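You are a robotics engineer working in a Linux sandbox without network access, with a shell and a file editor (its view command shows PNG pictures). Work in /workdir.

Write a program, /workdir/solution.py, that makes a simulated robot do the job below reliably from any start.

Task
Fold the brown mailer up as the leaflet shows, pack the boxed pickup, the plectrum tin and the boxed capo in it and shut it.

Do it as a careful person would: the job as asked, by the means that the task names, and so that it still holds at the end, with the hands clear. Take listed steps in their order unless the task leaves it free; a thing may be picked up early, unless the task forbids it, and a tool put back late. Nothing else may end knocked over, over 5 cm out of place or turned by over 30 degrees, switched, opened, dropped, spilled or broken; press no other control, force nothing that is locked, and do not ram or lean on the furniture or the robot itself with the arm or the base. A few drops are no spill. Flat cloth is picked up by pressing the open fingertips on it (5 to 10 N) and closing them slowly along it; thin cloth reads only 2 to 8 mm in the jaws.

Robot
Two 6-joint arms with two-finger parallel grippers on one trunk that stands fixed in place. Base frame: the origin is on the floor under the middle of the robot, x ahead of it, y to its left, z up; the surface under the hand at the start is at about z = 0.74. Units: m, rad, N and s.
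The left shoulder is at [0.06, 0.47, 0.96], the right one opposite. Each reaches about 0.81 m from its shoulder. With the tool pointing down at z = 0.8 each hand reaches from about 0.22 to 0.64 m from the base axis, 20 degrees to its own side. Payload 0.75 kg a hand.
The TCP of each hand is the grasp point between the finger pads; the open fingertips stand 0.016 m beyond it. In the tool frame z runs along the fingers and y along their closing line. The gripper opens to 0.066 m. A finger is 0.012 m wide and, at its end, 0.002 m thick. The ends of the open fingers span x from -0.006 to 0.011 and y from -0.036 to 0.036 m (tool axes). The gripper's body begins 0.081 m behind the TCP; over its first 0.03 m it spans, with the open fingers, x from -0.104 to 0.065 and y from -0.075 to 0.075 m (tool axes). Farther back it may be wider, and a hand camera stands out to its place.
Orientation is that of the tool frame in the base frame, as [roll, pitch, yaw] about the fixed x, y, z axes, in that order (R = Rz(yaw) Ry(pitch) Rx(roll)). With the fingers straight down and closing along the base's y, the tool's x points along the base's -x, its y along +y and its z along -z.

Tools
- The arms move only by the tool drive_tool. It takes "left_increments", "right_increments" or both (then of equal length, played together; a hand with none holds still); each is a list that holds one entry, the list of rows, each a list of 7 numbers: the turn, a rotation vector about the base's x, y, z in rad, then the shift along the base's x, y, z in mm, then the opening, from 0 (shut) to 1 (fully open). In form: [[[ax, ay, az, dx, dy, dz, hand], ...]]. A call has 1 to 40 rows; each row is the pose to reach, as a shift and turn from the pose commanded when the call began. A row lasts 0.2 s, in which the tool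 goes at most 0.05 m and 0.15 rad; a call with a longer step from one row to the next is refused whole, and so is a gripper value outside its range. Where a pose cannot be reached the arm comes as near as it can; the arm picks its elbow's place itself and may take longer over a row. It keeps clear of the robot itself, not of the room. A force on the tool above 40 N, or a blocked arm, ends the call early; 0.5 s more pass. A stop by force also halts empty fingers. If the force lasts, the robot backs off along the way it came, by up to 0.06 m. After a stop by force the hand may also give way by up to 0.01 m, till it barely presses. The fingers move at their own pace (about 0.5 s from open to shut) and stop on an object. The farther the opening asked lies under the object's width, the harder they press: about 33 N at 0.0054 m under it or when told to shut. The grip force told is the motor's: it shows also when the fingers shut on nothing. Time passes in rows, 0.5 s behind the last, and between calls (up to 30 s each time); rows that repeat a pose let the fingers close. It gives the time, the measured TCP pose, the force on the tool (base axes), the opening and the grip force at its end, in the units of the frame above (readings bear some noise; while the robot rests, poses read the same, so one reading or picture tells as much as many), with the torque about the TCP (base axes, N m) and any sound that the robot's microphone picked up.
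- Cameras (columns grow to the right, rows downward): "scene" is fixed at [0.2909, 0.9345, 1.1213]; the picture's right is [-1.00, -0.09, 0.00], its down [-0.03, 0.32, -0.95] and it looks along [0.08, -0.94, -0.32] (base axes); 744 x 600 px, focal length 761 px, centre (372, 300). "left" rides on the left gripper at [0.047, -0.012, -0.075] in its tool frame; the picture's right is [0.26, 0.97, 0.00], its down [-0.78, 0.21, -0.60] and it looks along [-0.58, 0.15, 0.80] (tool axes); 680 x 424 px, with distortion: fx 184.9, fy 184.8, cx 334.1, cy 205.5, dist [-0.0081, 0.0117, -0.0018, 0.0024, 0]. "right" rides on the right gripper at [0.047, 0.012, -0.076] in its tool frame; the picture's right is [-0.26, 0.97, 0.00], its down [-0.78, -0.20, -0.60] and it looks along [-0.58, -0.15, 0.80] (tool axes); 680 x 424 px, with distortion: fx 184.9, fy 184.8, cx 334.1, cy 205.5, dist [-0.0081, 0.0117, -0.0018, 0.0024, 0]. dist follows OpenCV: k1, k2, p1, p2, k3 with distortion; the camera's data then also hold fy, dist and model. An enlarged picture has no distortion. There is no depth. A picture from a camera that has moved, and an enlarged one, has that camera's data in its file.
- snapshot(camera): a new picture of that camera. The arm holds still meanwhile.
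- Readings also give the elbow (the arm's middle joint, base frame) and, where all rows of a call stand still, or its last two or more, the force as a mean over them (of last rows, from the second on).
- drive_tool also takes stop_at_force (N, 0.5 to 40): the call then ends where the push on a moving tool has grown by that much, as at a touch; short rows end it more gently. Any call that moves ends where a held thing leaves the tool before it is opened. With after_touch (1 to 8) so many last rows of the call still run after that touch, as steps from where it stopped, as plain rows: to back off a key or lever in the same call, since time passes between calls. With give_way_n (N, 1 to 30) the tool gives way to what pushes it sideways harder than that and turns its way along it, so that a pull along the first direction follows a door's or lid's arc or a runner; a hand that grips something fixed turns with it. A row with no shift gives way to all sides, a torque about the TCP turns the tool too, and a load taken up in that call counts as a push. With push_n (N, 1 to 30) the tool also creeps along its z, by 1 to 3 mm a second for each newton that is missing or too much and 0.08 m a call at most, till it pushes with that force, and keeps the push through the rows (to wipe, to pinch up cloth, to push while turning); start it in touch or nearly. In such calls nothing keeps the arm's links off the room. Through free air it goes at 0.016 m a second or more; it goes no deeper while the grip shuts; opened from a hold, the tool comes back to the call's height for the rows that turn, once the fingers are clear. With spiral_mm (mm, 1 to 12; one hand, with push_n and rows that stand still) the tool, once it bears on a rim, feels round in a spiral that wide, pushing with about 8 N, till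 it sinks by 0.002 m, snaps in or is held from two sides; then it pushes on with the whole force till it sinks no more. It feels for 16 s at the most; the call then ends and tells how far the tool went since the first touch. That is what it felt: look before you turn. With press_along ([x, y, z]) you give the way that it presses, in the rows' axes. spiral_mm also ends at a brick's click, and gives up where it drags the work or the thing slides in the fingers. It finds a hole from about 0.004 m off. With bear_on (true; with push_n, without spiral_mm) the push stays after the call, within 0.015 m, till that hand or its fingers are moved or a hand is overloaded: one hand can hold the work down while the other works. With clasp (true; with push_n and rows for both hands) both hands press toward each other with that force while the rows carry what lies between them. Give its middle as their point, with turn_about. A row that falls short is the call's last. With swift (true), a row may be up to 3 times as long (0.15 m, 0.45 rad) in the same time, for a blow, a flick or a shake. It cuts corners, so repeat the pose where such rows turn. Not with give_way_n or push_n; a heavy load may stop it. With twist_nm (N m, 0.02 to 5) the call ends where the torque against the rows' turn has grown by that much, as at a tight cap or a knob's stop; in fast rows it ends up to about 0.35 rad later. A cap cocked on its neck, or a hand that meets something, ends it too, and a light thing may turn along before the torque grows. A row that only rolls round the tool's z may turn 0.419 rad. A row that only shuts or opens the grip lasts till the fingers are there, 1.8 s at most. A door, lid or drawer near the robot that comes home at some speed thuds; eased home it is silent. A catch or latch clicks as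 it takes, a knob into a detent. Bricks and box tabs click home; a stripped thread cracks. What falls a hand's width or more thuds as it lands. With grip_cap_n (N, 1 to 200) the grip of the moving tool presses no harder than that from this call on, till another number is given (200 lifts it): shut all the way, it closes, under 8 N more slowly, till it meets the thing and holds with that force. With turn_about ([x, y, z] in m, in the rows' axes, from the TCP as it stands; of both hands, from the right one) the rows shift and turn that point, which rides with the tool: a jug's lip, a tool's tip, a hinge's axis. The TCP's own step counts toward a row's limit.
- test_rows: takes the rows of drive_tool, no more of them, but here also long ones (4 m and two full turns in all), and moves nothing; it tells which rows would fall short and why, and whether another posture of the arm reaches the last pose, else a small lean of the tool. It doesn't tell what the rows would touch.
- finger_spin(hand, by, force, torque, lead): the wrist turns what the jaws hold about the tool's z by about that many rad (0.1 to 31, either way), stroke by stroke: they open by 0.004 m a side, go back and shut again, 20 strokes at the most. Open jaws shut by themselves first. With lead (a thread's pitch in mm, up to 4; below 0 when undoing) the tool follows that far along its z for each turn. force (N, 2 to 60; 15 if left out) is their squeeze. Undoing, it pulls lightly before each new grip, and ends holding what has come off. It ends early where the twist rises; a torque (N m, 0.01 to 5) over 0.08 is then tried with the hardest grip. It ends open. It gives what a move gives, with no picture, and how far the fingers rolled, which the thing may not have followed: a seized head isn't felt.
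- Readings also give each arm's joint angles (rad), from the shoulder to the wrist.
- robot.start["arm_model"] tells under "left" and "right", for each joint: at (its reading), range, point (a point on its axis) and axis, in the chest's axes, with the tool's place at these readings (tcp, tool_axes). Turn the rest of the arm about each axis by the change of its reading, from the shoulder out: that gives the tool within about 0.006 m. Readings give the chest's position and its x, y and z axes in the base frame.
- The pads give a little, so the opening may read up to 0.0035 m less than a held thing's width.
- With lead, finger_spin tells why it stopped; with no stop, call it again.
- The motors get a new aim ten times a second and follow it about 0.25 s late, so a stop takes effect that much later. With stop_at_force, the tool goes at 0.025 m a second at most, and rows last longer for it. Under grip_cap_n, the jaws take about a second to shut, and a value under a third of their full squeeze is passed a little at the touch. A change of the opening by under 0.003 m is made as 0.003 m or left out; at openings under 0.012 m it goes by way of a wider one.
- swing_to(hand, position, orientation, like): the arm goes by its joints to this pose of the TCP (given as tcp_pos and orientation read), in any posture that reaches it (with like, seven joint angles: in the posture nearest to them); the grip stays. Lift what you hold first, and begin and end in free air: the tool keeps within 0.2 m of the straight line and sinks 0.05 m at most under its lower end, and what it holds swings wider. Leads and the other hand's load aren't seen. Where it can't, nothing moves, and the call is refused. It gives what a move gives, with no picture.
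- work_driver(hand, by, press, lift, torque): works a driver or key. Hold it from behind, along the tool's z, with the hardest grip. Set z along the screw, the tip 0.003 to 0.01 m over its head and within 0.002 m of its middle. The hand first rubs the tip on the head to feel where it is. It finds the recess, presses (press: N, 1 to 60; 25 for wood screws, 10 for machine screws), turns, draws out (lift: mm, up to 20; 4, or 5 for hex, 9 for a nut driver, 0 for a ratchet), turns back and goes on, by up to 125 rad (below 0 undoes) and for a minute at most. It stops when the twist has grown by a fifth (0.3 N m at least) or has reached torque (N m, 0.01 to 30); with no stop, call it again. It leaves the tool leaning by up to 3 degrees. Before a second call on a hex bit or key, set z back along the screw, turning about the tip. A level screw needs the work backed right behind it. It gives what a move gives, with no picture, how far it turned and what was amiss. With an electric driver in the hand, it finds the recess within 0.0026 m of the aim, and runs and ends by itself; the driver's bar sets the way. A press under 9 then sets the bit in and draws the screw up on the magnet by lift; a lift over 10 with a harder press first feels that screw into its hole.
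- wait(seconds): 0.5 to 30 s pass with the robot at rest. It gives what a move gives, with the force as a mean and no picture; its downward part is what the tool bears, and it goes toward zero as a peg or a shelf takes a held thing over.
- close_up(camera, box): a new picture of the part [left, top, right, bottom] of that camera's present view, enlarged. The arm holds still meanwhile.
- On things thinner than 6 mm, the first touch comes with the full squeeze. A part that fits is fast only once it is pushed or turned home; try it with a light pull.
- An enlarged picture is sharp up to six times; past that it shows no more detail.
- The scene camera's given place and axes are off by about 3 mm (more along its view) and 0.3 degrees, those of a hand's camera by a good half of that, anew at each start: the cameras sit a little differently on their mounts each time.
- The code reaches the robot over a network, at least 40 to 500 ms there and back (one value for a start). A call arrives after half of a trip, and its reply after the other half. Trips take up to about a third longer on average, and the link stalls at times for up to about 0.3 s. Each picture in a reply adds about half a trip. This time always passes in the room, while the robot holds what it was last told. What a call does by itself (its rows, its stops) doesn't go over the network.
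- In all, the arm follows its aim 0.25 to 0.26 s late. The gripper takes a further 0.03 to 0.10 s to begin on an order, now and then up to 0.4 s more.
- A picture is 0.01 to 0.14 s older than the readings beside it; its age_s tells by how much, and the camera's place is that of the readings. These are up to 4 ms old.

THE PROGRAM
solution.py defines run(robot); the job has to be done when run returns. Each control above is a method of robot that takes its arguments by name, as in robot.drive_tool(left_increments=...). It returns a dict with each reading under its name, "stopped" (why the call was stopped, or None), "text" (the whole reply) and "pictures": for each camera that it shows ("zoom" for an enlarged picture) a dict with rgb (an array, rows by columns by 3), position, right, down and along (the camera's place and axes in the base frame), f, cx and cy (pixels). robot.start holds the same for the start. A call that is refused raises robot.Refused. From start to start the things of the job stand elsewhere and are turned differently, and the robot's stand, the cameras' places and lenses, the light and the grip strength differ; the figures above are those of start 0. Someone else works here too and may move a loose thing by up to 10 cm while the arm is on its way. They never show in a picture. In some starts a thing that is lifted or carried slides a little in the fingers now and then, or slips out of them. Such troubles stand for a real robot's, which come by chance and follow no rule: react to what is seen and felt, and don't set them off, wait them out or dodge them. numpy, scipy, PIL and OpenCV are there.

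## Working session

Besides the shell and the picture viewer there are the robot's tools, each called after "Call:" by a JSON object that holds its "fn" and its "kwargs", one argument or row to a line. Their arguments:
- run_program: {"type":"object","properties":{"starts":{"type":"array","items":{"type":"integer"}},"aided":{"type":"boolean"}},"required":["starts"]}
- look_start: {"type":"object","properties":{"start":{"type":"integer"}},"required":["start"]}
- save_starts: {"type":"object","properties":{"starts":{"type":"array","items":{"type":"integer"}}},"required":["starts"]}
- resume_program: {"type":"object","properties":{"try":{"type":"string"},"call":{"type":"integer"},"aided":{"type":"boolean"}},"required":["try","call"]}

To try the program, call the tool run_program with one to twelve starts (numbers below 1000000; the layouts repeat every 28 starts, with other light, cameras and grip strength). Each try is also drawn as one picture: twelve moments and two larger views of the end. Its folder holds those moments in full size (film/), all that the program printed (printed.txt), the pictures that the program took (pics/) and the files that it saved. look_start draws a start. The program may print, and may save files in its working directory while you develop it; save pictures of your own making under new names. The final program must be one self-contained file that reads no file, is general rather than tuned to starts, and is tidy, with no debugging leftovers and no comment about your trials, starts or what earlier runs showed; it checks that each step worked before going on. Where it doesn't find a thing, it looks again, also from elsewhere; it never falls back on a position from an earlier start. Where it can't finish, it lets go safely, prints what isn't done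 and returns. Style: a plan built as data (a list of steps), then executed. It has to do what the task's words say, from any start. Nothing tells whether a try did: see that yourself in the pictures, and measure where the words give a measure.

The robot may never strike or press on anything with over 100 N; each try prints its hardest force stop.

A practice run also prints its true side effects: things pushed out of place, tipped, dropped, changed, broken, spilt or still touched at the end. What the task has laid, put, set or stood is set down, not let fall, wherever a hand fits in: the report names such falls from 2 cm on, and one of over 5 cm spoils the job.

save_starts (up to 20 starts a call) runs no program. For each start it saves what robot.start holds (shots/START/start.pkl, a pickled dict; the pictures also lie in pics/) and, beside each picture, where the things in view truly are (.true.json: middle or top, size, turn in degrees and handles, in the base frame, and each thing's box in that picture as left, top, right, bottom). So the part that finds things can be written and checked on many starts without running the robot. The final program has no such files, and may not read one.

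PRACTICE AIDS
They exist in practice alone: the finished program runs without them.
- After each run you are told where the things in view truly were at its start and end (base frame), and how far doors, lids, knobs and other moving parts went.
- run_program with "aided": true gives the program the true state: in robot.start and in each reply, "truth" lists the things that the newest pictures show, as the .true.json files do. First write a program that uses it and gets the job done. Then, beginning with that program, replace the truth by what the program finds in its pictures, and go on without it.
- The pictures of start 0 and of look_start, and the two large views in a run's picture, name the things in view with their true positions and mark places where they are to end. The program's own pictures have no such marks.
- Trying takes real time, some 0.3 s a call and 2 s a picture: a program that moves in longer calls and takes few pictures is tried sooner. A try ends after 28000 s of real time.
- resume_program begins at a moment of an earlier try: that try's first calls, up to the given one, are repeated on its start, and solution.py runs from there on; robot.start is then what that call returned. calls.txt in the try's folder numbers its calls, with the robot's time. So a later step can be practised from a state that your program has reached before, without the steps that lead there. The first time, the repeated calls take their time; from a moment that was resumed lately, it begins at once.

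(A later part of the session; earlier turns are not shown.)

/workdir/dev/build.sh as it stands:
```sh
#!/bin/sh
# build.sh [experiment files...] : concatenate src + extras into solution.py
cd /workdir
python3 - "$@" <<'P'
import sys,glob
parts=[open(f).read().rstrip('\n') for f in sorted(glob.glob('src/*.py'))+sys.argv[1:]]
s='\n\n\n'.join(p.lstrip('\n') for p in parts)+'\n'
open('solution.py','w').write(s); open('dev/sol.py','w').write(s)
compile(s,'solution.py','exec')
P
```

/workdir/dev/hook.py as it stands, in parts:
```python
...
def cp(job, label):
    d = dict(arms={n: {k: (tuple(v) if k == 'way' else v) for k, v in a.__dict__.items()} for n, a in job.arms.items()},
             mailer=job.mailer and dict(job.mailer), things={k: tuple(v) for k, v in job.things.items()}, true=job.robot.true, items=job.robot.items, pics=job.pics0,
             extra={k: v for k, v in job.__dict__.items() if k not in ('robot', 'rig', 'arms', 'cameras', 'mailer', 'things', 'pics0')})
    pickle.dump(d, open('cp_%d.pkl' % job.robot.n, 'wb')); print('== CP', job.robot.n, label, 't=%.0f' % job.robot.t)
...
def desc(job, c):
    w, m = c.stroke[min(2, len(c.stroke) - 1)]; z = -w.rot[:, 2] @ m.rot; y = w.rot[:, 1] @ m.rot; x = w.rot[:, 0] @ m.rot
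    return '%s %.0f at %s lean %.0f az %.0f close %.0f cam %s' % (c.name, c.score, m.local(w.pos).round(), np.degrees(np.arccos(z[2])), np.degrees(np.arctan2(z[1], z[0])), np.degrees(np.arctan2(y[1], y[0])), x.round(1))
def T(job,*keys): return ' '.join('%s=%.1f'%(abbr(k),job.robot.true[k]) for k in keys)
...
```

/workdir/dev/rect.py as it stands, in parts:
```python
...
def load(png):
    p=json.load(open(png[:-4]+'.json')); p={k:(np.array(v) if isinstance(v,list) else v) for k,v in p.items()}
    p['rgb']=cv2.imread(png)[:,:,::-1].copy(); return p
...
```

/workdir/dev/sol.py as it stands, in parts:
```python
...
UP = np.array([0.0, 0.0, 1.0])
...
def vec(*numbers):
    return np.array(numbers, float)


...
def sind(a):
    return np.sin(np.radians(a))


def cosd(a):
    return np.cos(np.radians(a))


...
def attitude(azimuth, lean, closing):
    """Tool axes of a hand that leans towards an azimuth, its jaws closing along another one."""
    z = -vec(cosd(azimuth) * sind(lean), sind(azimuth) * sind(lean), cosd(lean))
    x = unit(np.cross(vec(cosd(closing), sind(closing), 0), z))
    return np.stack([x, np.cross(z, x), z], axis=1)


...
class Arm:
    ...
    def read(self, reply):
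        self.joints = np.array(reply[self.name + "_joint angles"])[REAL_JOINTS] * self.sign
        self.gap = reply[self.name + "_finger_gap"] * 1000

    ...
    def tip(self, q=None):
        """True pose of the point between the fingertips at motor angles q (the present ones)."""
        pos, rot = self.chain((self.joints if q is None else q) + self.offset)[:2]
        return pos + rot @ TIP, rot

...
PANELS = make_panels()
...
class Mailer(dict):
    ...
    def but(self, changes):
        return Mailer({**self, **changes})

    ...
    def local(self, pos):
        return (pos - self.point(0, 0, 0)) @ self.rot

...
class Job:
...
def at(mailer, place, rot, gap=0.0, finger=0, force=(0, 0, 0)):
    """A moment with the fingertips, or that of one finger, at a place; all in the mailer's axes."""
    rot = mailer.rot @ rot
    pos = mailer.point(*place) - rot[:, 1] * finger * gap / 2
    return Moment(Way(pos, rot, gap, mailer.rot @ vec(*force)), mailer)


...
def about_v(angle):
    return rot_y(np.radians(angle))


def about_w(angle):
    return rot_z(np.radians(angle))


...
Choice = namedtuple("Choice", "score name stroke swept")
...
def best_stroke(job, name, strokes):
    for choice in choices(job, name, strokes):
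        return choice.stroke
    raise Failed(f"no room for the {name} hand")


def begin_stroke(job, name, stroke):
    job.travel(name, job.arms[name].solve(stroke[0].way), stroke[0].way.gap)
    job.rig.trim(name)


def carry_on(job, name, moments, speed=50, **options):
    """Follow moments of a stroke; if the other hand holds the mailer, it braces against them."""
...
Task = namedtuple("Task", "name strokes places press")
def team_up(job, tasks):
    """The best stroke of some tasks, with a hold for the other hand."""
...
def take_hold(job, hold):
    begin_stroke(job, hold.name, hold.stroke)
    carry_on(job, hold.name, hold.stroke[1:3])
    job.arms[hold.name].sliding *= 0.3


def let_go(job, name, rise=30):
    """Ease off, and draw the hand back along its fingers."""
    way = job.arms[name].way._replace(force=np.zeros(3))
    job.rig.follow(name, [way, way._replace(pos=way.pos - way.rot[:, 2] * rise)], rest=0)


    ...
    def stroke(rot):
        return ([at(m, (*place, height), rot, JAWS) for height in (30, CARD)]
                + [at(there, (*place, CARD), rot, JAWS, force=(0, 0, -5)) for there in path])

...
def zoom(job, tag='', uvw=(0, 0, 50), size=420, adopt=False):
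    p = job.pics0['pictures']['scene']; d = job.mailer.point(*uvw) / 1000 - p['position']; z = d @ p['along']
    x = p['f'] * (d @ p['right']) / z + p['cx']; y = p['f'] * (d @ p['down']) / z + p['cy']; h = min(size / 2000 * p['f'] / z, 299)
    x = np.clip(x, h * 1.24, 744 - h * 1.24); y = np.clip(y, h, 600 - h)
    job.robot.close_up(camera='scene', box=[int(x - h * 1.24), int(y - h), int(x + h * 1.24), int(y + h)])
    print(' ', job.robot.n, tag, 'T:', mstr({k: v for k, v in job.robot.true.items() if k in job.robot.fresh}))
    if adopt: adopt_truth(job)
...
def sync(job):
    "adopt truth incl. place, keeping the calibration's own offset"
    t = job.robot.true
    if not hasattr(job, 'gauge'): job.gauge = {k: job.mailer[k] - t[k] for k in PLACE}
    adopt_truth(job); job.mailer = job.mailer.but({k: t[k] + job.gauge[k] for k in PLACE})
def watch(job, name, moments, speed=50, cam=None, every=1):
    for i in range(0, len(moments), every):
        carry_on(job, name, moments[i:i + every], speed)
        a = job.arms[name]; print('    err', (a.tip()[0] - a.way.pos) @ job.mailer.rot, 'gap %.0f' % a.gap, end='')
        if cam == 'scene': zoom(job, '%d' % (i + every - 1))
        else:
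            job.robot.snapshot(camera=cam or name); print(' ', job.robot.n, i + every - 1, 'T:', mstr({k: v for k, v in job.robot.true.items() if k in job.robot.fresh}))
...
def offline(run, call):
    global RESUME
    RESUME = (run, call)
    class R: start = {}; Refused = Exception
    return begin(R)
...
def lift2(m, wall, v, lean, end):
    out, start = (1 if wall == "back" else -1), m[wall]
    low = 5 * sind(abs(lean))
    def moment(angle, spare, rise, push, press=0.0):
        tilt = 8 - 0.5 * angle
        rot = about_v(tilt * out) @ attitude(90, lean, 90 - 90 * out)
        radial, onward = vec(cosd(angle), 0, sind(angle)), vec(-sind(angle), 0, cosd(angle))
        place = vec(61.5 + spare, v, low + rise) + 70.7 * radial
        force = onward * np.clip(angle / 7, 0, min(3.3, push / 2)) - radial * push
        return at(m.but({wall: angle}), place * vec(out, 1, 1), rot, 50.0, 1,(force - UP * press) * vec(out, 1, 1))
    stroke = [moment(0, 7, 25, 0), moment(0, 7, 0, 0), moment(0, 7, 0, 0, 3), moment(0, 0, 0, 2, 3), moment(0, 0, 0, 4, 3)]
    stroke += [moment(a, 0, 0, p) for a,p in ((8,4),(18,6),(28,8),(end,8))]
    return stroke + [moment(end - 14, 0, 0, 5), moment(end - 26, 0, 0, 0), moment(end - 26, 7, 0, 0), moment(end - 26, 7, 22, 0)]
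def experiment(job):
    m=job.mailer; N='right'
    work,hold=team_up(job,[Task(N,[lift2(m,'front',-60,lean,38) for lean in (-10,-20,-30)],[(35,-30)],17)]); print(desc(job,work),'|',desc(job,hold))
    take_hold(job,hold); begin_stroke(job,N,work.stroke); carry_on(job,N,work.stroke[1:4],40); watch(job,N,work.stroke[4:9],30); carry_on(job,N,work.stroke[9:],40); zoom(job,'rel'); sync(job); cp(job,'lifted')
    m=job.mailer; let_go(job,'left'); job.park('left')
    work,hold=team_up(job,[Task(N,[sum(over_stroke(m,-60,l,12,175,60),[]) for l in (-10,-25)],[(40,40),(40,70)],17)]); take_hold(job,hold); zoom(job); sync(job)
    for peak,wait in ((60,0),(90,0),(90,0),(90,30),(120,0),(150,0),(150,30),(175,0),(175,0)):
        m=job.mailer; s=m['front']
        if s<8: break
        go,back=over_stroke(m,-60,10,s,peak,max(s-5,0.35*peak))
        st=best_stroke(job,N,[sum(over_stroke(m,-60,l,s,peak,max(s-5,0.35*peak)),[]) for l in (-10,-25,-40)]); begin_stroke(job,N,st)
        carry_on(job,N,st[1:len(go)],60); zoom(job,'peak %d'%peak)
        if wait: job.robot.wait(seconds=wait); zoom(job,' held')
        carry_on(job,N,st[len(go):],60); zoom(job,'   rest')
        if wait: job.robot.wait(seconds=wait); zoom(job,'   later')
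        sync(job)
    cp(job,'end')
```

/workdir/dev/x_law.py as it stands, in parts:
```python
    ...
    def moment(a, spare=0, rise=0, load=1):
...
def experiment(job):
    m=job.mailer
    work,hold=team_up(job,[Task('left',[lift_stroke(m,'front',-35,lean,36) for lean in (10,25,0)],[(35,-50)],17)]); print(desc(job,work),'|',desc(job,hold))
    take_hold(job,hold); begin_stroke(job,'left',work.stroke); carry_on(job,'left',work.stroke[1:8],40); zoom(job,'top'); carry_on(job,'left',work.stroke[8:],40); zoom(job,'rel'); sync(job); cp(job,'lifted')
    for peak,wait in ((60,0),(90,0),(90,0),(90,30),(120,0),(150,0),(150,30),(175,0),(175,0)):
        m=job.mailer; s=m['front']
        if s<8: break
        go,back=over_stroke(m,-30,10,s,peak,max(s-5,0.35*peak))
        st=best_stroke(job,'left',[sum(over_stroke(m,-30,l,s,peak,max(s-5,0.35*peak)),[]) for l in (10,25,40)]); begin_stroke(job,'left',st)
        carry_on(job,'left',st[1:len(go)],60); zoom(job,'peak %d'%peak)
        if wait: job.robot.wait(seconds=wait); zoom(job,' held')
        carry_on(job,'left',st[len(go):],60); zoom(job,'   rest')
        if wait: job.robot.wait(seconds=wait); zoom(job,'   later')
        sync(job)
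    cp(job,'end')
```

Call:
{"fn": "resume_program", "kwargs": {
  "try": "033_start2",
  "call": 111,
  "aided": true
}}

```text
start 2: the program ran to its end; ended at 314 s after 24 calls; force stops 0; side effects: wj box is still touched; picture: runs/036_start2/film.png
truly, at the start (base frame, m): brown mailer middle [0.307, 0.152, 0.741], turned -79.0 degrees; boxed pickup middle [0.437, -0.263, 0.758], turned -101.0 degrees; brown mailer inside top [0.311, 0.153, 0.743], turned -79.0 degrees; plectrum tin middle [0.358, -0.243, 0.756], turned -110.0 degrees; boxed capo middle [0.282, -0.224, 0.756], turned -99.0 degrees; brown mailer back wall middle [0.402, 0.17, 0.741], turned to -0.0 degrees (shut 90.0, open 0.0); brown mailer right outer wall middle [0.331, 0.021, 0.741], turned to 0.0 degrees (shut 90.0, open 0.0); brown mailer right back ear middle [0.423, 0.049, 0.741], turned to 0.0 degrees (shut 90.0, open 0.0); brown mailer right wall top middle [0.338, -0.018, 0.741], turned to 0.0 degrees (shut 90.0, open 0.0); brown mailer front wall middle [0.212, 0.135, 0.741], turned to 0.0 degrees (shut 90.0, open 0.0); brown mailer right front ear middle [0.235, 0.014, 0.741], turned to -0.0 degrees (shut 90.0, open 0.0); brown mailer right inner wall middle [0.345, -0.055, 0.741], turned to 0.0 degrees (shut 90.0, open 0.0); brown mailer lid middle [0.496, 0.188, 0.741], turned to -0.0 degrees (shut 90.0, open 0.0); brown mailer right lid wing middle [0.517, 0.076, 0.741], turned to 0.0 degrees (shut 90.0, open 0.0); brown mailer left outer wall middle [0.282, 0.284, 0.741], turned to 0.0 degrees (shut 90.0, open 0.0); brown mailer left back ear middle [0.378, 0.29, 0.741], turned to 0.0 degrees (shut 90.0, open 0.0)
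truly, at the end (base frame, m): brown mailer middle [0.429, 0.093, 0.741], turned -103.0 degrees; boxed pickup middle [0.437, -0.263, 0.758], turned -101.0 degrees; brown mailer inside top [0.432, 0.092, 0.743], turned -103.0 degrees; plectrum tin middle [0.358, -0.243, 0.756], turned -110.0 degrees; boxed capo middle [0.282, -0.224, 0.756], turned -99.0 degrees; brown mailer left outer wall middle [0.458, 0.224, 0.742], turned to 0.0 degrees (shut 90.0, open 0.0); brown mailer left back ear middle [0.544, 0.193, 0.758], turned to -0.0 degrees (shut 90.0, open 0.0); brown mailer front wall middle [0.334, 0.114, 0.742], turned to 0.0 degrees (shut 90.0, open 0.0); brown mailer right front ear middle [0.309, -0.006, 0.742], turned to 0.9 degrees (shut 90.0, open 0.0); brown mailer back wall middle [0.519, 0.073, 0.759], turned to 29.1 degrees (shut 90.0, open 0.0); brown mailer left wall top middle [0.466, 0.262, 0.742], turned to 0.0 degrees (shut 90.0, open 0.0); brown mailer left inner wall middle [0.474, 0.299, 0.742], turned to 0.0 degrees (shut 90.0, open 0.0); brown mailer left front ear middle [0.362, 0.233, 0.742], turned to 0.0 degrees (shut 90.0, open 0.0); brown mailer right outer wall middle [0.399, -0.038, 0.742], turned to 0.0 degrees (shut 90.0, open 0.0); brown mailer left lid wing middle [0.626, 0.165, 0.805], turned to 0.2 degrees (shut 90.0, open 0.0); brown mailer lid middle [0.601, 0.055, 0.805], turned to -0.8 degrees (shut 90.0, open 0.0)
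truly, parts that move: brown mailer back wall turns from 90 (shut) to 0 (open) degrees: -0 at the start, -0 to 29.1 on the way, 29.1 at the end; brown mailer right outer wall turns from 90 (shut) to 0 (open) degrees: 0 at the start, 0 to 0 on the way, 0 at the end; brown mailer right back ear turns from 90 (shut) to 0 (open) degrees: 0 at the start, 0 to 0.9 on the way, 0.9 at the end; brown mailer right wall top turns from 90 (shut) to 0 (open) degrees: 0 at the start, 0 to 0 on the way, -0 at the end; brown mailer front wall turns from 90 (shut) to 0 (open) degrees: 0 at the start, 0 to 0 on the way, 0 at the end; brown mailer right front ear turns from 90 (shut) to 0 (open) degrees: -0 at the start, -0 to 0.9 on the way, 0.9 at the end; brown mailer right inner wall turns from 90 (shut) to 0 (open) degrees: 0 at the start, 0 to 0 on the way, 0 at the end; brown mailer lid turns from 90 (shut) to 0 (open) degrees: -0 at the start, -0.8 to -0 on the way, -0.8 at the end
right 15 at [-114.  -60.    4.] lean 13 az -128 close 180 cam [ 0.  -1.  -0.2] | left 7 at [ 35. -30.   3.] lean 30 az 97 close 97 cam [-1.  -0.1  0. ]
    err [ 1.6 -1.7 -1.6] gap 51  119 0 T: x=428 y=93 yaw=-13 back=29
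    err [31.9 -6.4  2.5] gap 50  121 1 T: x=428 y=93 yaw=-13 back=29
    err [48.1 -9.3  3.2] gap 50  123 2 T: x=428 y=93 yaw=-13 back=29
    err [ 64.1 -15.    1.8] gap 50  125 3 T: x=428 y=93 yaw=-13 back=29
    err [ 60.5 -15.2  -1.4] gap 50  127 4 T: x=428 y=93 yaw=-13 back=29
  129 rel T: x=428 y=93 yaw=-13 back=29
== CP 129 lifted t=298
  135  T: x=429 y=93 yaw=-13 back=29
== CP 135 end t=314
```

```bash
cd /workdir && cp dev/x.py dev/x_law.py && cat > dev/x.py <<'E'
RESUME = ('036_start2',116)
RESUME = ('033_start2',111)
def experiment(job):
    m=job.mailer; N='right'; a=job.arms[N]
    def mo(tilt,lean,spare,z,push,press=0,up=0):
        rot = about_v(-tilt) @ attitude(90, lean, 180); low=5*sind(abs(lean))
        return at(m,(-61.5-np.sqrt(70.7**2-min(z,30)**2*(spare==0))-spare,-60,low+z),rot,50.,1,(push,0,up-press))
    def st(t,l): return [mo(t,l,7,25,0),mo(t,l,7,0,0),mo(t,l,7,0,0,3),mo(t,l,0,0,2,3)]
    work,hold=team_up(job,[Task(N,[st(8,-10)],[(35,-30)],17)]); print(desc(job,work),'|',desc(job,hold))
    take_hold(job,hold); begin_stroke(job,N,work.stroke); cp(job,'ready')
    def show(tag):
        p,r=a.tip(); F=np.array(job.rig.reply[N+'_contact_force'])@m.rot; job.robot.snapshot(camera=N)
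        print('  ',job.robot.n,tag,'finger',m.local(p+r[:,1]*25),'gap %.1f'%a.gap,'F',F,T(job,'front','x'),'' if 'front' in job.robot.fresh else 'STALE'); return (p-a.way.pos)@m.rot
    for tilt,lean,push in ((8,-10,5),(18,-10,9),(0,-10,9)):
        print(tilt,lean,push)
        carry_on(job,N,st(tilt,lean)+[mo(tilt,lean,0,0,push,3)],40); show('push')
        for z in (0,1,2,4,6,9,12,16,20):
            carry_on(job,N,[mo(tilt,lean,0,z,push,0,0)],30)
            if show('z%d'%z)[0]>12: break
        carry_on(job,N,[mo(tilt,lean,7,35,0)],40)
E
sh dev/build.sh dev/hook.py dev/x.py
```

```text
(no output)
```

Call:
{"fn": "resume_program", "kwargs": {
  "try": "033_start2",
  "call": 111,
  "aided": true
}}

```text
start 2: the program ran to its end; ended at 323 s after 48 calls; force stops 0; side effects: wj box is still touched; picture: runs/037_start2/film.png
truly, at the start (base frame, m): brown mailer middle [0.307, 0.152, 0.741], turned -79.0 degrees; boxed pickup middle [0.437, -0.263, 0.758], turned -101.0 degrees; brown mailer inside top [0.311, 0.153, 0.743], turned -79.0 degrees; plectrum tin middle [0.358, -0.243, 0.756], turned -110.0 degrees; boxed capo middle [0.282, -0.224, 0.756], turned -99.0 degrees; brown mailer back wall middle [0.402, 0.17, 0.741], turned to -0.0 degrees (shut 90.0, open 0.0); brown mailer right outer wall middle [0.331, 0.021, 0.741], turned to 0.0 degrees (shut 90.0, open 0.0); brown mailer right back ear middle [0.423, 0.049, 0.741], turned to 0.0 degrees (shut 90.0, open 0.0); brown mailer right wall top middle [0.338, -0.018, 0.741], turned to 0.0 degrees (shut 90.0, open 0.0); brown mailer front wall middle [0.212, 0.135, 0.741], turned to 0.0 degrees (shut 90.0, open 0.0); brown mailer right front ear middle [0.235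, 0.014, 0.741], turned to -0.0 degrees (shut 90.0, open 0.0); brown mailer right inner wall middle [0.345, -0.055, 0.741], turned to 0.0 degrees (shut 90.0, open 0.0); brown mailer lid middle [0.496, 0.188, 0.741], turned to -0.0 degrees (shut 90.0, open 0.0); brown mailer right lid wing middle [0.517, 0.076, 0.741], turned to 0.0 degrees (shut 90.0, open 0.0); brown mailer left outer wall middle [0.282, 0.284, 0.741], turned to 0.0 degrees (shut 90.0, open 0.0); brown mailer left back ear middle [0.378, 0.29, 0.741], turned to 0.0 degrees (shut 90.0, open 0.0)
truly, at the end (base frame, m): brown mailer middle [0.429, 0.093, 0.741], turned -102.0 degrees; boxed pickup middle [0.437, -0.263, 0.758], turned -101.0 degrees; brown mailer inside top [0.433, 0.092, 0.743], turned -102.0 degrees; plectrum tin middle [0.358, -0.243, 0.756], turned -110.0 degrees; boxed capo middle [0.282, -0.224, 0.756], turned -99.0 degrees; brown mailer back wall middle [0.52, 0.074, 0.759], turned to 29.2 degrees (shut 90.0, open 0.0); brown mailer front wall middle [0.334, 0.113, 0.742], turned to -0.0 degrees (shut 90.0, open 0.0); brown mailer right front ear middle [0.31, -0.008, 0.742], turned to 0.9 degrees (shut 90.0, open 0.0); brown mailer right outer wall middle [0.402, -0.038, 0.742], turned to 0.0 degrees (shut 90.0, open 0.0); brown mailer right back ear middle [0.493, -0.046, 0.759], turned to 0.9 degrees (shut 90.0, open 0.0); brown mailer right wall top middle [0.394, -0.076, 0.742], turned to -0.0 degrees (shut 90.0, open 0.0); brown mailer lid middle [0.602, 0.057, 0.805], turned to -0.8 degrees (shut 90.0, open 0.0); brown mailer left back ear middle [0.544, 0.194, 0.758], turned to -0.0 degrees (shut 90.0, open 0.0); brown mailer left outer wall middle [0.457, 0.224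, 0.742], turned to 0.0 degrees (shut 90.0, open 0.0); brown mailer right lid wing middle [0.579, -0.055, 0.804], turned to -1.4 degrees (shut 90.0, open 0.0); brown mailer left front ear middle [0.361, 0.232, 0.742], turned to 0.0 degrees (shut 90.0, open 0.0)
truly, parts that move: brown mailer back wall turns from 90 (shut) to 0 (open) degrees: -0 at the start, -0 to 29.2 on the way, 29.2 at the end; brown mailer right outer wall turns from 90 (shut) to 0 (open) degrees: 0 at the start, 0 to 0 on the way, 0 at the end; brown mailer right back ear turns from 90 (shut) to 0 (open) degrees: 0 at the start, 0 to 0.9 on the way, 0.9 at the end; brown mailer right wall top turns from 90 (shut) to 0 (open) degrees: 0 at the start, 0 to 0 on the way, -0 at the end; brown mailer front wall turns from 90 (shut) to 0 (open) degrees: 0 at the start, 0 to 7.8 on the way, -0 at the end; brown mailer right front ear turns from 90 (shut) to 0 (open) degrees: -0 at the start, -0 to 0.9 on the way, 0.9 at the end; brown mailer right inner wall turns from 90 (shut) to 0 (open) degrees: 0 at the start, 0 to 0 on the way, 0 at the end; brown mailer lid turns from 90 (shut) to 0 (open) degrees: -0 at the start, -0.8 to -0 on the way, -0.8 at the end
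right 15 at [-114.  -60.    4.] lean 13 az -128 close 180 cam [ 0.  -1.  -0.2] | left 7 at [ 35. -30.   3.] lean 30 az 122 close 122 cam [-0.9 -0.5  0. ]
== CP 116 ready t=288
8 -10 5
   118 push finger [-129.4  -61.9   -0.4] gap 50.8 F [-7.9 -5.9  6.1] front=-0.0 x=428.0 
   120 z0 finger [-129.2  -61.7    0.1] gap 51.1 F [ -9.2 -18.2   3.2] front=0.0 x=428.0 
   122 z1 finger [-129.2  -61.4    0.4] gap 51.1 F [-5.9  6.8 -0.8] front=0.0 x=428.0 
   124 z2 finger [-129.3  -61.8    0.1] gap 51.1 F [-6.8 -1.2 -4.1] front=0.1 x=428.0 
   126 z4 finger [-129.1  -61.2    2.9] gap 51.1 F [-3.6 16.2 -7.8] front=2.1 x=428.0 
   128 z6 finger [-129.2  -61.7    2.9] gap 51.1 F [-5.2 12.7 -8.4] front=2.9 x=428.0 
   130 z9 finger [-129.1  -61.5    6.2] gap 51.1 F [-4.6 10.3 -7.6] front=4.9 x=428.0 
   132 z12 finger [-129.   -61.7    8.9] gap 51.1 F [-4.2  8.3 -7.8] front=7.5 x=428.0 
   134 z16 finger [-89.3 -66.8  18.6] gap 50.0 F [ 2.4  9.  -5.5] front=-0.0 x=428.0 
18 -10 9
   137 push finger [-129.7  -62.5    0.3] gap 51.5 F [-13.4 -15.    7.9] front=-0.0 x=428.0 
   139 z0 finger [-129.6  -62.1    0.6] gap 51.8 F [-14.4 -16.5   3.9] front=-0.0 x=428.0 
   141 z1 finger [-129.3  -62.8    1. ] gap 51.8 F [-13.6  -2.3   0.4] front=0.4 x=428.0 
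   143 z2 finger [-129.7  -62.9    0.9] gap 51.8 F [-12.5   2.4  -2.2] front=0.5 x=429.0 
   145 z4 finger [-129.7  -62.3    3.8] gap 51.8 F [-10.2  14.7  -6.5] front=2.4 x=429.0 
   147 z6 finger [-128.6  -62.7    4.1] gap 51.8 F [-9.9 13.4 -8. ] front=2.8 x=429.0 
   149 z9 finger [-128.6  -63.1    7.9] gap 51.8 F [-11.   15.2  -8.1] front=5.9 x=429.0 
   151 z12 finger [-128.7  -63.3   10. ] gap 51.5 F [-10.2   4.7  -7. ] front=7.8 x=429.0 
   153 z16 finger [-68.  -75.5  16.4] gap 50.0 F [ 1.6  4.1 -6.9] front=0.0 x=429.0 
0 -10 9
   156 push finger [-87.6 -66.3   2.9] gap 50.4 F [-3.5 -1.6  5.5] front=-0.0 x=429.0 
   158 z0 finger [-76.9 -68.5   3.2] gap 50.0 F [ -5.  -12.4   3.5] front=-0.0 x=429.0
```

```bash
cd /workdir && python3 - <<'E'
s=open('dev/x_law.py').read()
s=s.replace("tilt = 8 - 0.5 * angle","tilt = 18 - 0.6 * angle").replace("np.clip(angle / 7, 0, min(3.3, push / 2))","np.clip(angle / 5, 0, min(3.5, push / 3))")
s=s.replace("moment(0, 0, 0, 4, 3)]","moment(0, 0, 0, 14, 3)]").replace("((8,4),(18,6),(28,8),(end,8))","((8,14),(18,14),(28,14),(end,14))").replace("('033_start2',111)","('037_start2',116)")
a=s.index("    work,hold=team_up(job,[Task(N,[lift2"); b=s.index("; carry_on(job,N,work.stroke[1:4]")
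s=s[:a]+"    work=Choice(0,N,lift2(m,'front',-60,-10,38),0); carry_on(job,N,work.stroke[:1],40)"+s[b:]
s=s.replace("    m=job.mailer; let_go(job,'left')","    if job.mailer['front']<6: return\n    m=job.mailer; let_go(job,'left')").replace("if s<8: break","")
open('dev/x.py','w').write(s)
E
sh dev/build.sh dev/hook.py dev/x.py
```

```text
(no output)
```

Call:
{"fn": "resume_program", "kwargs": {
  "try": "037_start2",
  "call": 116,
  "aided": true
}}

```text
start 2: the program ran to its end; ended at 293 s after 3 calls; force stops 0; side effects: none; picture: runs/038_start2/film.png
truly, at the start (base frame, m): brown mailer middle [0.307, 0.152, 0.741], turned -79.0 degrees; boxed pickup middle [0.437, -0.263, 0.758], turned -101.0 degrees; brown mailer inside top [0.311, 0.153, 0.743], turned -79.0 degrees; plectrum tin middle [0.358, -0.243, 0.756], turned -110.0 degrees; boxed capo middle [0.282, -0.224, 0.756], turned -99.0 degrees; brown mailer back wall middle [0.402, 0.17, 0.741], turned to -0.0 degrees (shut 90.0, open 0.0); brown mailer right outer wall middle [0.331, 0.021, 0.741], turned to 0.0 degrees (shut 90.0, open 0.0); brown mailer right back ear middle [0.423, 0.049, 0.741], turned to 0.0 degrees (shut 90.0, open 0.0); brown mailer right wall top middle [0.338, -0.018, 0.741], turned to 0.0 degrees (shut 90.0, open 0.0); brown mailer front wall middle [0.212, 0.135, 0.741], turned to 0.0 degrees (shut 90.0, open 0.0); brown mailer right front ear middle [0.235, 0.014, 0.741], turned to -0.0 degrees (shut 90.0, open 0.0); brown mailer right inner wall middle [0.345, -0.055, 0.741], turned to 0.0 degrees (shut 90.0, open 0.0); brown mailer lid middle [0.496, 0.188, 0.741], turned to -0.0 degrees (shut 90.0, open 0.0); brown mailer right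 lid wing middle [0.517, 0.076, 0.741], turned to 0.0 degrees (shut 90.0, open 0.0); brown mailer left outer wall middle [0.282, 0.284, 0.741], turned to 0.0 degrees (shut 90.0, open 0.0); brown mailer left back ear middle [0.378, 0.29, 0.741], turned to 0.0 degrees (shut 90.0, open 0.0)
truly, at the end (base frame, m): brown mailer middle [0.436, 0.092, 0.741], turned -101.0 degrees; boxed pickup middle [0.437, -0.263, 0.758], turned -101.0 degrees; brown mailer inside top [0.44, 0.091, 0.743], turned -101.0 degrees; plectrum tin middle [0.358, -0.243, 0.756], turned -110.0 degrees; boxed capo middle [0.282, -0.224, 0.756], turned -99.0 degrees; brown mailer front wall middle [0.341, 0.111, 0.742], turned to 0.0 degrees (shut 90.0, open 0.0); brown mailer right front ear middle [0.318, -0.01, 0.742], turned to 0.9 degrees (shut 90.0, open 0.0); brown mailer back wall middle [0.527, 0.074, 0.759], turned to 29.5 degrees (shut 90.0, open 0.0); brown mailer right outer wall middle [0.41, -0.04, 0.742], turned to 0.0 degrees (shut 90.0, open 0.0); brown mailer right back ear middle [0.502, -0.046, 0.759], turned to 0.9 degrees (shut 90.0, open 0.0); brown mailer right wall top middle [0.402, -0.078, 0.742], turned to -0.0 degrees (shut 90.0, open 0.0); brown mailer left outer wall middle [0.462, 0.223, 0.742], turned to 0.0 degrees (shut 90.0, open 0.0); brown mailer left back ear middle [0.55, 0.194, 0.758], turned to -0.0 degrees (shut 90.0, open 0.0); brown mailer lid middle [0.609, 0.057, 0.805], turned to -0.8 degrees (shut 90.0, open 0.0); brown mailer right lid wing middle [0.587, -0.054, 0.805], turned to -1.3 degrees (shut 90.0, open 0.0); brown mailer left front ear middle [0.366, 0.231, 0.742], turned to 0.0 degrees (shut 90.0, open 0.0)
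truly, parts that move: brown mailer back wall turns from 90 (shut) to 0 (open) degrees: -0 at the start, -0 to 29.5 on the way, 29.5 at the end; brown mailer right outer wall turns from 90 (shut) to 0 (open) degrees: 0 at the start, 0 to 0 on the way, 0 at the end; brown mailer right back ear turns from 90 (shut) to 0 (open) degrees: 0 at the start, 0 to 0.9 on the way, 0.9 at the end; brown mailer right wall top turns from 90 (shut) to 0 (open) degrees: 0 at the start, 0 to 0 on the way, -0 at the end; brown mailer front wall turns from 90 (shut) to 0 (open) degrees: 0 at the start, 0 to 0 on the way, 0 at the end; brown mailer right front ear turns from 90 (shut) to 0 (open) degrees: -0 at the start, -0 to 0.9 on the way, 0.9 at the end; brown mailer right inner wall turns from 90 (shut) to 0 (open) degrees: 0 at the start, 0 to 0 on the way, 0 at the end; brown mailer lid turns from 90 (shut) to 0 (open) degrees: -0 at the start, -0.8 to -0 on the way, -0.8 at the end
  STOP 119 stopped in row 6 (right hand): the arm was blocked (hand on something outside); the commanded pose is now the measured one
 experiment
    work=Choice(0,N,lift2(m,'front',-60,-10,38),0); carry_on(job,N,work.stroke[:1],40); carry_on(job,N,work.stroke[1:4],40); watch(job,N,work.stroke[4:9],30); carry_on(job,N,work.stroke[9:],40); zoom(job,'rel'); sync(job); cp(job,'lifted')
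                                                                                                                             ~~~~~^^^^^^^^^^^^^^^^^^^^^^^^^^^
  File "solution.py", line 1103, in watch
    carry_on(job, name, moments[i:i + every], speed)
    ~~~~~~~~^^^^^^^^^^^^^^^^^^^^^^^^^^^^^^^^^^^^^^^^
  File "solution.py", line 890, in carry_on
    job.rig.play(stations, **options)
    ~~~~~~~~~~~~^^^^^^^^^^^^^^^^^^^^^
  File "solution.py", line 255, in play
    raise Failed(self.reply["stopped"])
<run_path>.Failed: stopped in row 6 (right hand): the arm was blocked (hand on something outside); the commanded pose is now the measured one
```

```bash
cd /workdir && cat > dev/x.py <<'E'
RESUME = ('033_start2',111)
def frame(crease,point):
    p=PANELS[crease]; out=np.cross(p.axis,-UP); d=vec(*point,0)-p.pivot; r=d@out
    return vec(*point,0)-out*r, about_w(np.degrees(np.arctan2(out[1],out[0]))), r
def lift3(m,crease,point,lean,end,push,need):
    o,F,r=frame(crease,point); low=5*sind(abs(lean))
    def mo(a,spare,rise,push,press=0.):
        rot=about_v(16-0.6*a)@attitude(90,lean,0); radial,onward=vec(cosd(a),0,sind(a)),vec(-sind(a),0,cosd(a))
        f=onward*np.clip(a/18,0,1)*need*(push>0)-radial*push-UP*press
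        return at(m.but({crease:a}),o+F@(vec(spare,0,low+rise)+r*radial),F@rot,44.,1,F@f)
    return [mo(0,7,25,0),mo(0,7,0,0),mo(0,7,0,0,3),mo(0,0,0,2,3),mo(0,0,0,push,3)]+[mo(a,0,0,push) for a in np.linspace(0,end,4)[1:]]+[mo(end-14,0,0,push*.6),mo(end-26,0,0,0),mo(end-26,7,0,0),mo(end-26,7,22,0)]
def over3(m,crease,point,lean,start,end,back,need):
    o,F,r=frame(crease,point)
    def mo(a,spare=0,rise=0,load=1):
        t=np.interp(a,(20,90,170),(14,18,5)); rot=about_v(t)@attitude(90,lean,0); depth=min(14,r*sind(start)-2)
        radial,n=vec(cosd(a),0,sind(a)),vec(-sind(a),0,cosd(a))
        place=r*radial+vec(1.3*sind(a),0,0)-depth*vec(sind(t),0,cosd(t)) if a<90-t else UP*1.3+(r-depth)*radial-1.5*n
        place=place+UP*rise+(vec(spare,0,0) if a<60 else -n*spare)
        return at(m.but({crease:a}),o+F@place,F@rot,36.,1,F@n*load*need*np.clip((a-start)/18,0,1+a/300))
    return ([mo(start,8,30),mo(start,8)]+[mo(a) for a in np.linspace(start,end,int((end-start)/12)+2)],
        [mo(a,load=l) for a,l in zip(np.linspace(end,back,6)[1:],(.8,.6,.3,0,0))]+[mo(back,8,load=0),mo(back,8,35,load=0)])
C,P,N='left front ear',(-92,151.2),'left'
def tasks(m): return [Task(N,[lift3(m,C,P,l,42,8,1.6)+sum(over3(m,C,P,l,12,175,60,1.7),[]) for l in (0,10,-10)],[(-85,-30),(-85,-60)],15)]
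def experiment(job):
    m=job.mailer
    work,hold=team_up(job,tasks(m)); print(desc(job,work),'|',desc(job,hold))
    take_hold(job,hold); begin_stroke(job,N,work.stroke); carry_on(job,N,work.stroke[1:4],40); watch(job,N,work.stroke[4:8],30); carry_on(job,N,work.stroke[8:12],40); zoom(job,'rel'); sync(job); cp(job,'lifted')
    def show(tag): job.robot.snapshot(camera=N); print('  ',job.robot.n,tag,T(job,C,'front'),'' if C in job.robot.fresh else 'STALE')
    show('rel'); sync(job)
    if job.mailer[C]<6: return
    for peak,wait in ((60,0),(90,0),(90,0),(90,30),(120,0),(150,0),(150,30),(175,0),(175,0),(185,30)):
        m=job.mailer; s=m[C]
        go,back=over3(m,C,P,0,s,peak,max(s-5,0.35*peak),1.7)
        st=best_stroke(job,N,[sum(over3(m,C,P,l,s,peak,max(s-5,0.35*peak),1.7),[]) for l in (0,10,-10)]); begin_stroke(job,N,st)
        carry_on(job,N,st[1:len(go)],60); show('peak %d'%peak)
        if wait: job.robot.wait(seconds=wait); show(' held')
        carry_on(job,N,st[len(go):],60); show('   rest')
        if wait: job.robot.wait(seconds=wait); show('   later')
        sync(job)
    cp(job,'end')
E
sh dev/build.sh dev/hook.py dev/x.py; cat > /tmp/t.py <<'E'
import sys; sys.path.insert(0,'dev')
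from sol import *
job=offline('033_start2',111); m=job.mailer
print(frame(C,P))
work,hold=team_up(job,tasks(m)); print(desc(job,work),'|',desc(job,hold))
E
python3 /tmp/t.py
```

```text
(array([-92. ,  94.8,   0. ]), array([[ 0., -1.,  0.],
       [ 1.,  0.,  0.],
       [ 0.,  0.,  1.]]), np.float64(56.39999999999999))
left 15 at [-92. 137.   6.] lean 16 az 90 close 90 cam [-1.  0.  0.] | right 5 at [-85. -60.   6.] lean 42 az -78 close 12 cam [-0.1  0.7  0.7]
```

Call:
{"fn": "resume_program", "kwargs": {
  "try": "033_start2",
  "call": 111,
  "aided": true
}}

```text
start 2: the program ran to its end; ended at 565 s after 87 calls; force stops 0; side effects: wj box front is still touched; picture: runs/039_start2/film.png
truly, at the start (base frame, m): brown mailer middle [0.307, 0.152, 0.741], turned -79.0 degrees; boxed pickup middle [0.437, -0.263, 0.758], turned -101.0 degrees; brown mailer inside top [0.311, 0.153, 0.743], turned -79.0 degrees; plectrum tin middle [0.358, -0.243, 0.756], turned -110.0 degrees; boxed capo middle [0.282, -0.224, 0.756], turned -99.0 degrees; brown mailer back wall middle [0.402, 0.17, 0.741], turned to -0.0 degrees (shut 90.0, open 0.0); brown mailer right outer wall middle [0.331, 0.021, 0.741], turned to 0.0 degrees (shut 90.0, open 0.0); brown mailer right back ear middle [0.423, 0.049, 0.741], turned to 0.0 degrees (shut 90.0, open 0.0); brown mailer right wall top middle [0.338, -0.018, 0.741], turned to 0.0 degrees (shut 90.0, open 0.0); brown mailer front wall middle [0.212, 0.135, 0.741], turned to 0.0 degrees (shut 90.0, open 0.0); brown mailer right front ear middle [0.235, 0.014, 0.741], turned to -0.0 degrees (shut 90.0, open 0.0); brown mailer right inner wall middle [0.345, -0.055, 0.741], turned to 0.0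 degrees (shut 90.0, open 0.0); brown mailer lid middle [0.496, 0.188, 0.741], turned to -0.0 degrees (shut 90.0, open 0.0); brown mailer right lid wing middle [0.517, 0.076, 0.741], turned to 0.0 degrees (shut 90.0, open 0.0); brown mailer left outer wall middle [0.282, 0.284, 0.741], turned to 0.0 degrees (shut 90.0, open 0.0); brown mailer left back ear middle [0.378, 0.29, 0.741], turned to 0.0 degrees (shut 90.0, open 0.0)
truly, at the end (base frame, m): brown mailer middle [0.43, 0.091, 0.742], turned -104.0 degrees; boxed pickup middle [0.437, -0.263, 0.758], turned -101.0 degrees; brown mailer inside top [0.434, 0.09, 0.743], turned -104.0 degrees; plectrum tin middle [0.358, -0.243, 0.756], turned -110.0 degrees; boxed capo middle [0.282, -0.224, 0.756], turned -99.0 degrees; brown mailer right front ear middle [0.308, -0.005, 0.742], turned to 0.8 degrees (shut 90.0, open 0.0); brown mailer front wall middle [0.336, 0.114, 0.741], turned to -0.0 degrees (shut 90.0, open 0.0); brown mailer left front ear middle [0.358, 0.2, 0.768], turned to 103.8 degrees (shut 90.0, open 0.0); brown mailer right outer wall middle [0.398, -0.039, 0.742], turned to 0.0 degrees (shut 90.0, open 0.0); brown mailer right wall top middle [0.389, -0.077, 0.742], turned to -0.0 degrees (shut 90.0, open 0.0); brown mailer left outer wall middle [0.462, 0.221, 0.742], turned to 0.0 degrees (shut 90.0, open 0.0); brown mailer right inner wall middle [0.38, -0.114, 0.742], turned to 0.0 degrees (shut 90.0, open 0.0); brown mailer left wall top middle [0.471, 0.259, 0.742], turned to -0.0 degrees (shut 90.0, open 0.0); brown mailer right back ear middle [0.489, -0.05, 0.758], turned to 0.8 degrees (shut 90.0, open 0.0); brown mailer left inner wall middle [0.48, 0.296, 0.742], turned to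 -0.0 degrees (shut 90.0, open 0.0); brown mailer back wall middle [0.52, 0.069, 0.759], turned to 28.9 degrees (shut 90.0, open 0.0)
truly, parts that move: brown mailer back wall turns from 90 (shut) to 0 (open) degrees: -0 at the start, -0 to 29.1 on the way, 28.9 at the end; brown mailer right outer wall turns from 90 (shut) to 0 (open) degrees: 0 at the start, 0 to 0 on the way, 0 at the end; brown mailer right back ear turns from 90 (shut) to 0 (open) degrees: 0 at the start, 0 to 0.9 on the way, 0.8 at the end; brown mailer right wall top turns from 90 (shut) to 0 (open) degrees: 0 at the start, 0 to 0 on the way, -0 at the end; brown mailer front wall turns from 90 (shut) to 0 (open) degrees: 0 at the start, 0 to 0 on the way, -0 at the end; brown mailer right front ear turns from 90 (shut) to 0 (open) degrees: -0 at the start, -0 to 0.9 on the way, 0.8 at the end; brown mailer right inner wall turns from 90 (shut) to 0 (open) degrees: 0 at the start, 0 to 0 on the way, 0 at the end; brown mailer lid turns from 90 (shut) to 0 (open) degrees: -0 at the start, -0 to -0 on the way, -0 at the end
left 15 at [-92. 137.   6.] lean 16 az 90 close 90 cam [-1.  0.  0.] | right 5 at [-85. -60.   6.] lean 42 az -78 close 12 cam [-0.1  0.7  0.7]
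    err [-2.5 -0.2 -0. ] gap 45  119 0 T: x=429 y=94 yaw=-13
    err [-3.7  0.9 -0. ] gap 45  121 1 T: x=428 y=94 yaw=-13 LFE=14
    err [-1.5  0.2  0.2] gap 45  123 2 T: x=429 y=93 yaw=-13 LFE=28
    err [-0.3  0.4 -0.5] gap 45  125 3 T: x=429 y=92 yaw=-13 LFE=41
  127 rel T: x=429 y=92 yaw=-13 LFE=17
== CP 127 lifted t=296
   128 rel LFE=17.4 front=-0.0 
   132 peak 60 LFE=61.8 front=-0.0 
   134    rest LFE=28.6 front=-0.0 
   138 peak 90 LFE=94.8 front=-0.0 
   140    rest LFE=46.9 front=-0.0 
   144 peak 90 LFE=95.2 front=-0.0 
   146    rest LFE=49.5 front=-0.0 
   150 peak 90 LFE=95.8 front=-0.0 
   152  held LFE=98.6 front=-0.0 
   154    rest LFE=57.4 front=-0.0 
   156    later LFE=57.4 front=-0.0 
   160 peak 120 LFE=127.5 front=-0.0 
   162    rest LFE=64.9 front=-0.0 
   166 peak 150 LFE=149.5 front=-0.0 
   168    rest LFE=77.2 front=-0.0 
   172 peak 150 LFE=152.3 front=-0.0 
   174  held LFE=153.9 front=-0.0 
   176    rest LFE=92.2 front=-0.0 
   178    later LFE=92.2 front=-0.0 
   181 peak 175 LFE=172.0 front=-0.0 
   183    rest LFE=97.1 front=-0.0 
   186 peak 175 LFE=172.0 front=-0.0 
   188    rest LFE=99.5 front=-0.0 
   192 peak 185 LFE=172.0 front=-0.0 
   194  held LFE=172.0 front=-0.0 
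   196    rest LFE=103.8 front=-0.0 
   198    later LFE=103.8 front=-0.0 
== CP 198 end t=565
```

```bash
cd /workdir
cp dev/x.py dev/x_ear.py; cat dev/lay.py; python3 - <<'E'
import pickle
L=pickle.load(open('/workdir/dev/layouts.pkl','rb'))
print(type(L)); k=list(L)[0] if isinstance(L,dict) else 0
print(L[k].keys() if hasattr(L[k],'keys') else L[k])
for n,v in L[k].items(): print(n,v)
E
```

```text
import sys,pickle,json; sys.path.insert(0,'dev')
from sol import *
from rect import project
tiles=[];L={}
G=np.stack(np.meshgrid(np.arange(800,100,-4.),np.arange(700,-480,-4.),[740.],indexing='ij'),-1)[:,:,0]
px=lambda P:np.int32(np.c_[(700-P[:,1])/4,(800-P[:,0])/4])
for s in range(28):
    st=pickle.load(open(f'shots/{s}/start.pkl','rb'))
    T={t['name']:t for c in ('scene','left','right') for t in json.load(open(f'shots/{s}/pics/000_{c}.true.json'))['things']}
    ims=[]
    for c in('left','right','scene'):
        p={k:(np.array(v) if isinstance(v,(list,tuple)) else v) for k,v in st['pictures'][c].items()}
        uv=project(p,G/1000).astype(np.float32); ims.append(cv2.remap(p['rgb'],uv,None,1))
    im=ims[2].copy()
    for o in ims[1::-1]:
        m=o.astype(int).sum(2)>150; im[m]=o[m]
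    m=T['brown mailer']; M=flat_mailer(m['centre'][0]*1000,m['centre'][1]*1000,m['yaw']+90); L[s]={'M':dict(M)}
    for n,P in PANELS.items(): cv2.polylines(im,[px(np.array([M.point(*a,0) for a in P.outline]))],True,(255,255,0))
    for n in('order board','boxed pickup','plectrum tin','boxed capo'):
        if n in T:
            t=T[n]; c=np.array(t['centre'])*1000; h=np.array(t['size'])*500; R=rot_z(np.radians(t['yaw'])); L[s][n]=(R,c,h)
            cv2.polylines(im,[px(np.array([c+R@(h*[a,b,0]) for a,b in((1,1),(1,-1),(-1,-1),(-1,1))]))],True,(255,0,255))
    cv2.putText(im,str(s),(3,16),0,.6,(0,255,255),2); tiles.append(np.pad(im,((0,3),(0,3),(0,0))))
tiles+=[tiles[0]*0]*2
cv2.imwrite('dev/m.png',np.vstack([np.hstack(tiles[i:i+6]) for i in range(0,30,6)])[:,:,::-1]); pickle.dump(L,open('dev/layouts.pkl','wb'))
<class 'dict'>
dict_keys(['M', 'order board', 'boxed pickup', 'plectrum tin', 'boxed capo'])
M {'front': 0.0, 'back': 0.0, 'lid': 0.0, 'tuck': 0.0, 'left front ear': 0.0, 'left back ear': 0.0, 'left wing': 0.0, 'left outer': 0.0, 'left top': 0.0, 'left inner': 0.0, 'right front ear': 0.0, 'right back ear': 0.0, 'right wing': 0.0, 'right outer': 0.0, 'right top': 0.0, 'right inner': 0.0, 'x': 319.0, 'y': 145.0, 'yaw': -7.0}
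order board (array([[ 0.2923717 ,  0.95630476,  0.        ],
       [-0.95630476,  0.2923717 ,  0.        ],
       [ 0.        ,  0.        ,  1.        ]]), array([ 322., -189.,  744.]), array([ 65., 120.,   4.]))
boxed pickup (array([[ 0.34202014,  0.93969262,  0.        ],
       [-0.93969262,  0.34202014,  0.        ],
       [ 0.        ,  0.        ,  1.        ]]), array([ 397., -166.,  758.]), array([47.5, 21. , 10.5]))
plectrum tin (array([[ 0.190809  ,  0.98162718,  0.        ],
       [-0.98162718,  0.190809  ,  0.        ],
       [ 0.        ,  0.        ,  1.        ]]), array([ 319., -190.,  756.]), array([29., 21.,  8.]))
boxed capo (array([[ 0.37460659,  0.92718385,  0.        ],
       [-0.92718385,  0.37460659,  0.        ],
       [ 0.        ,  0.        ,  1.        ]]), array([ 244., -212.,  756.]), array([40. , 15. ,  8.5]))
```

```bash
cd /workdir && python3 dev/lay.py
```

```text
(no output)
```

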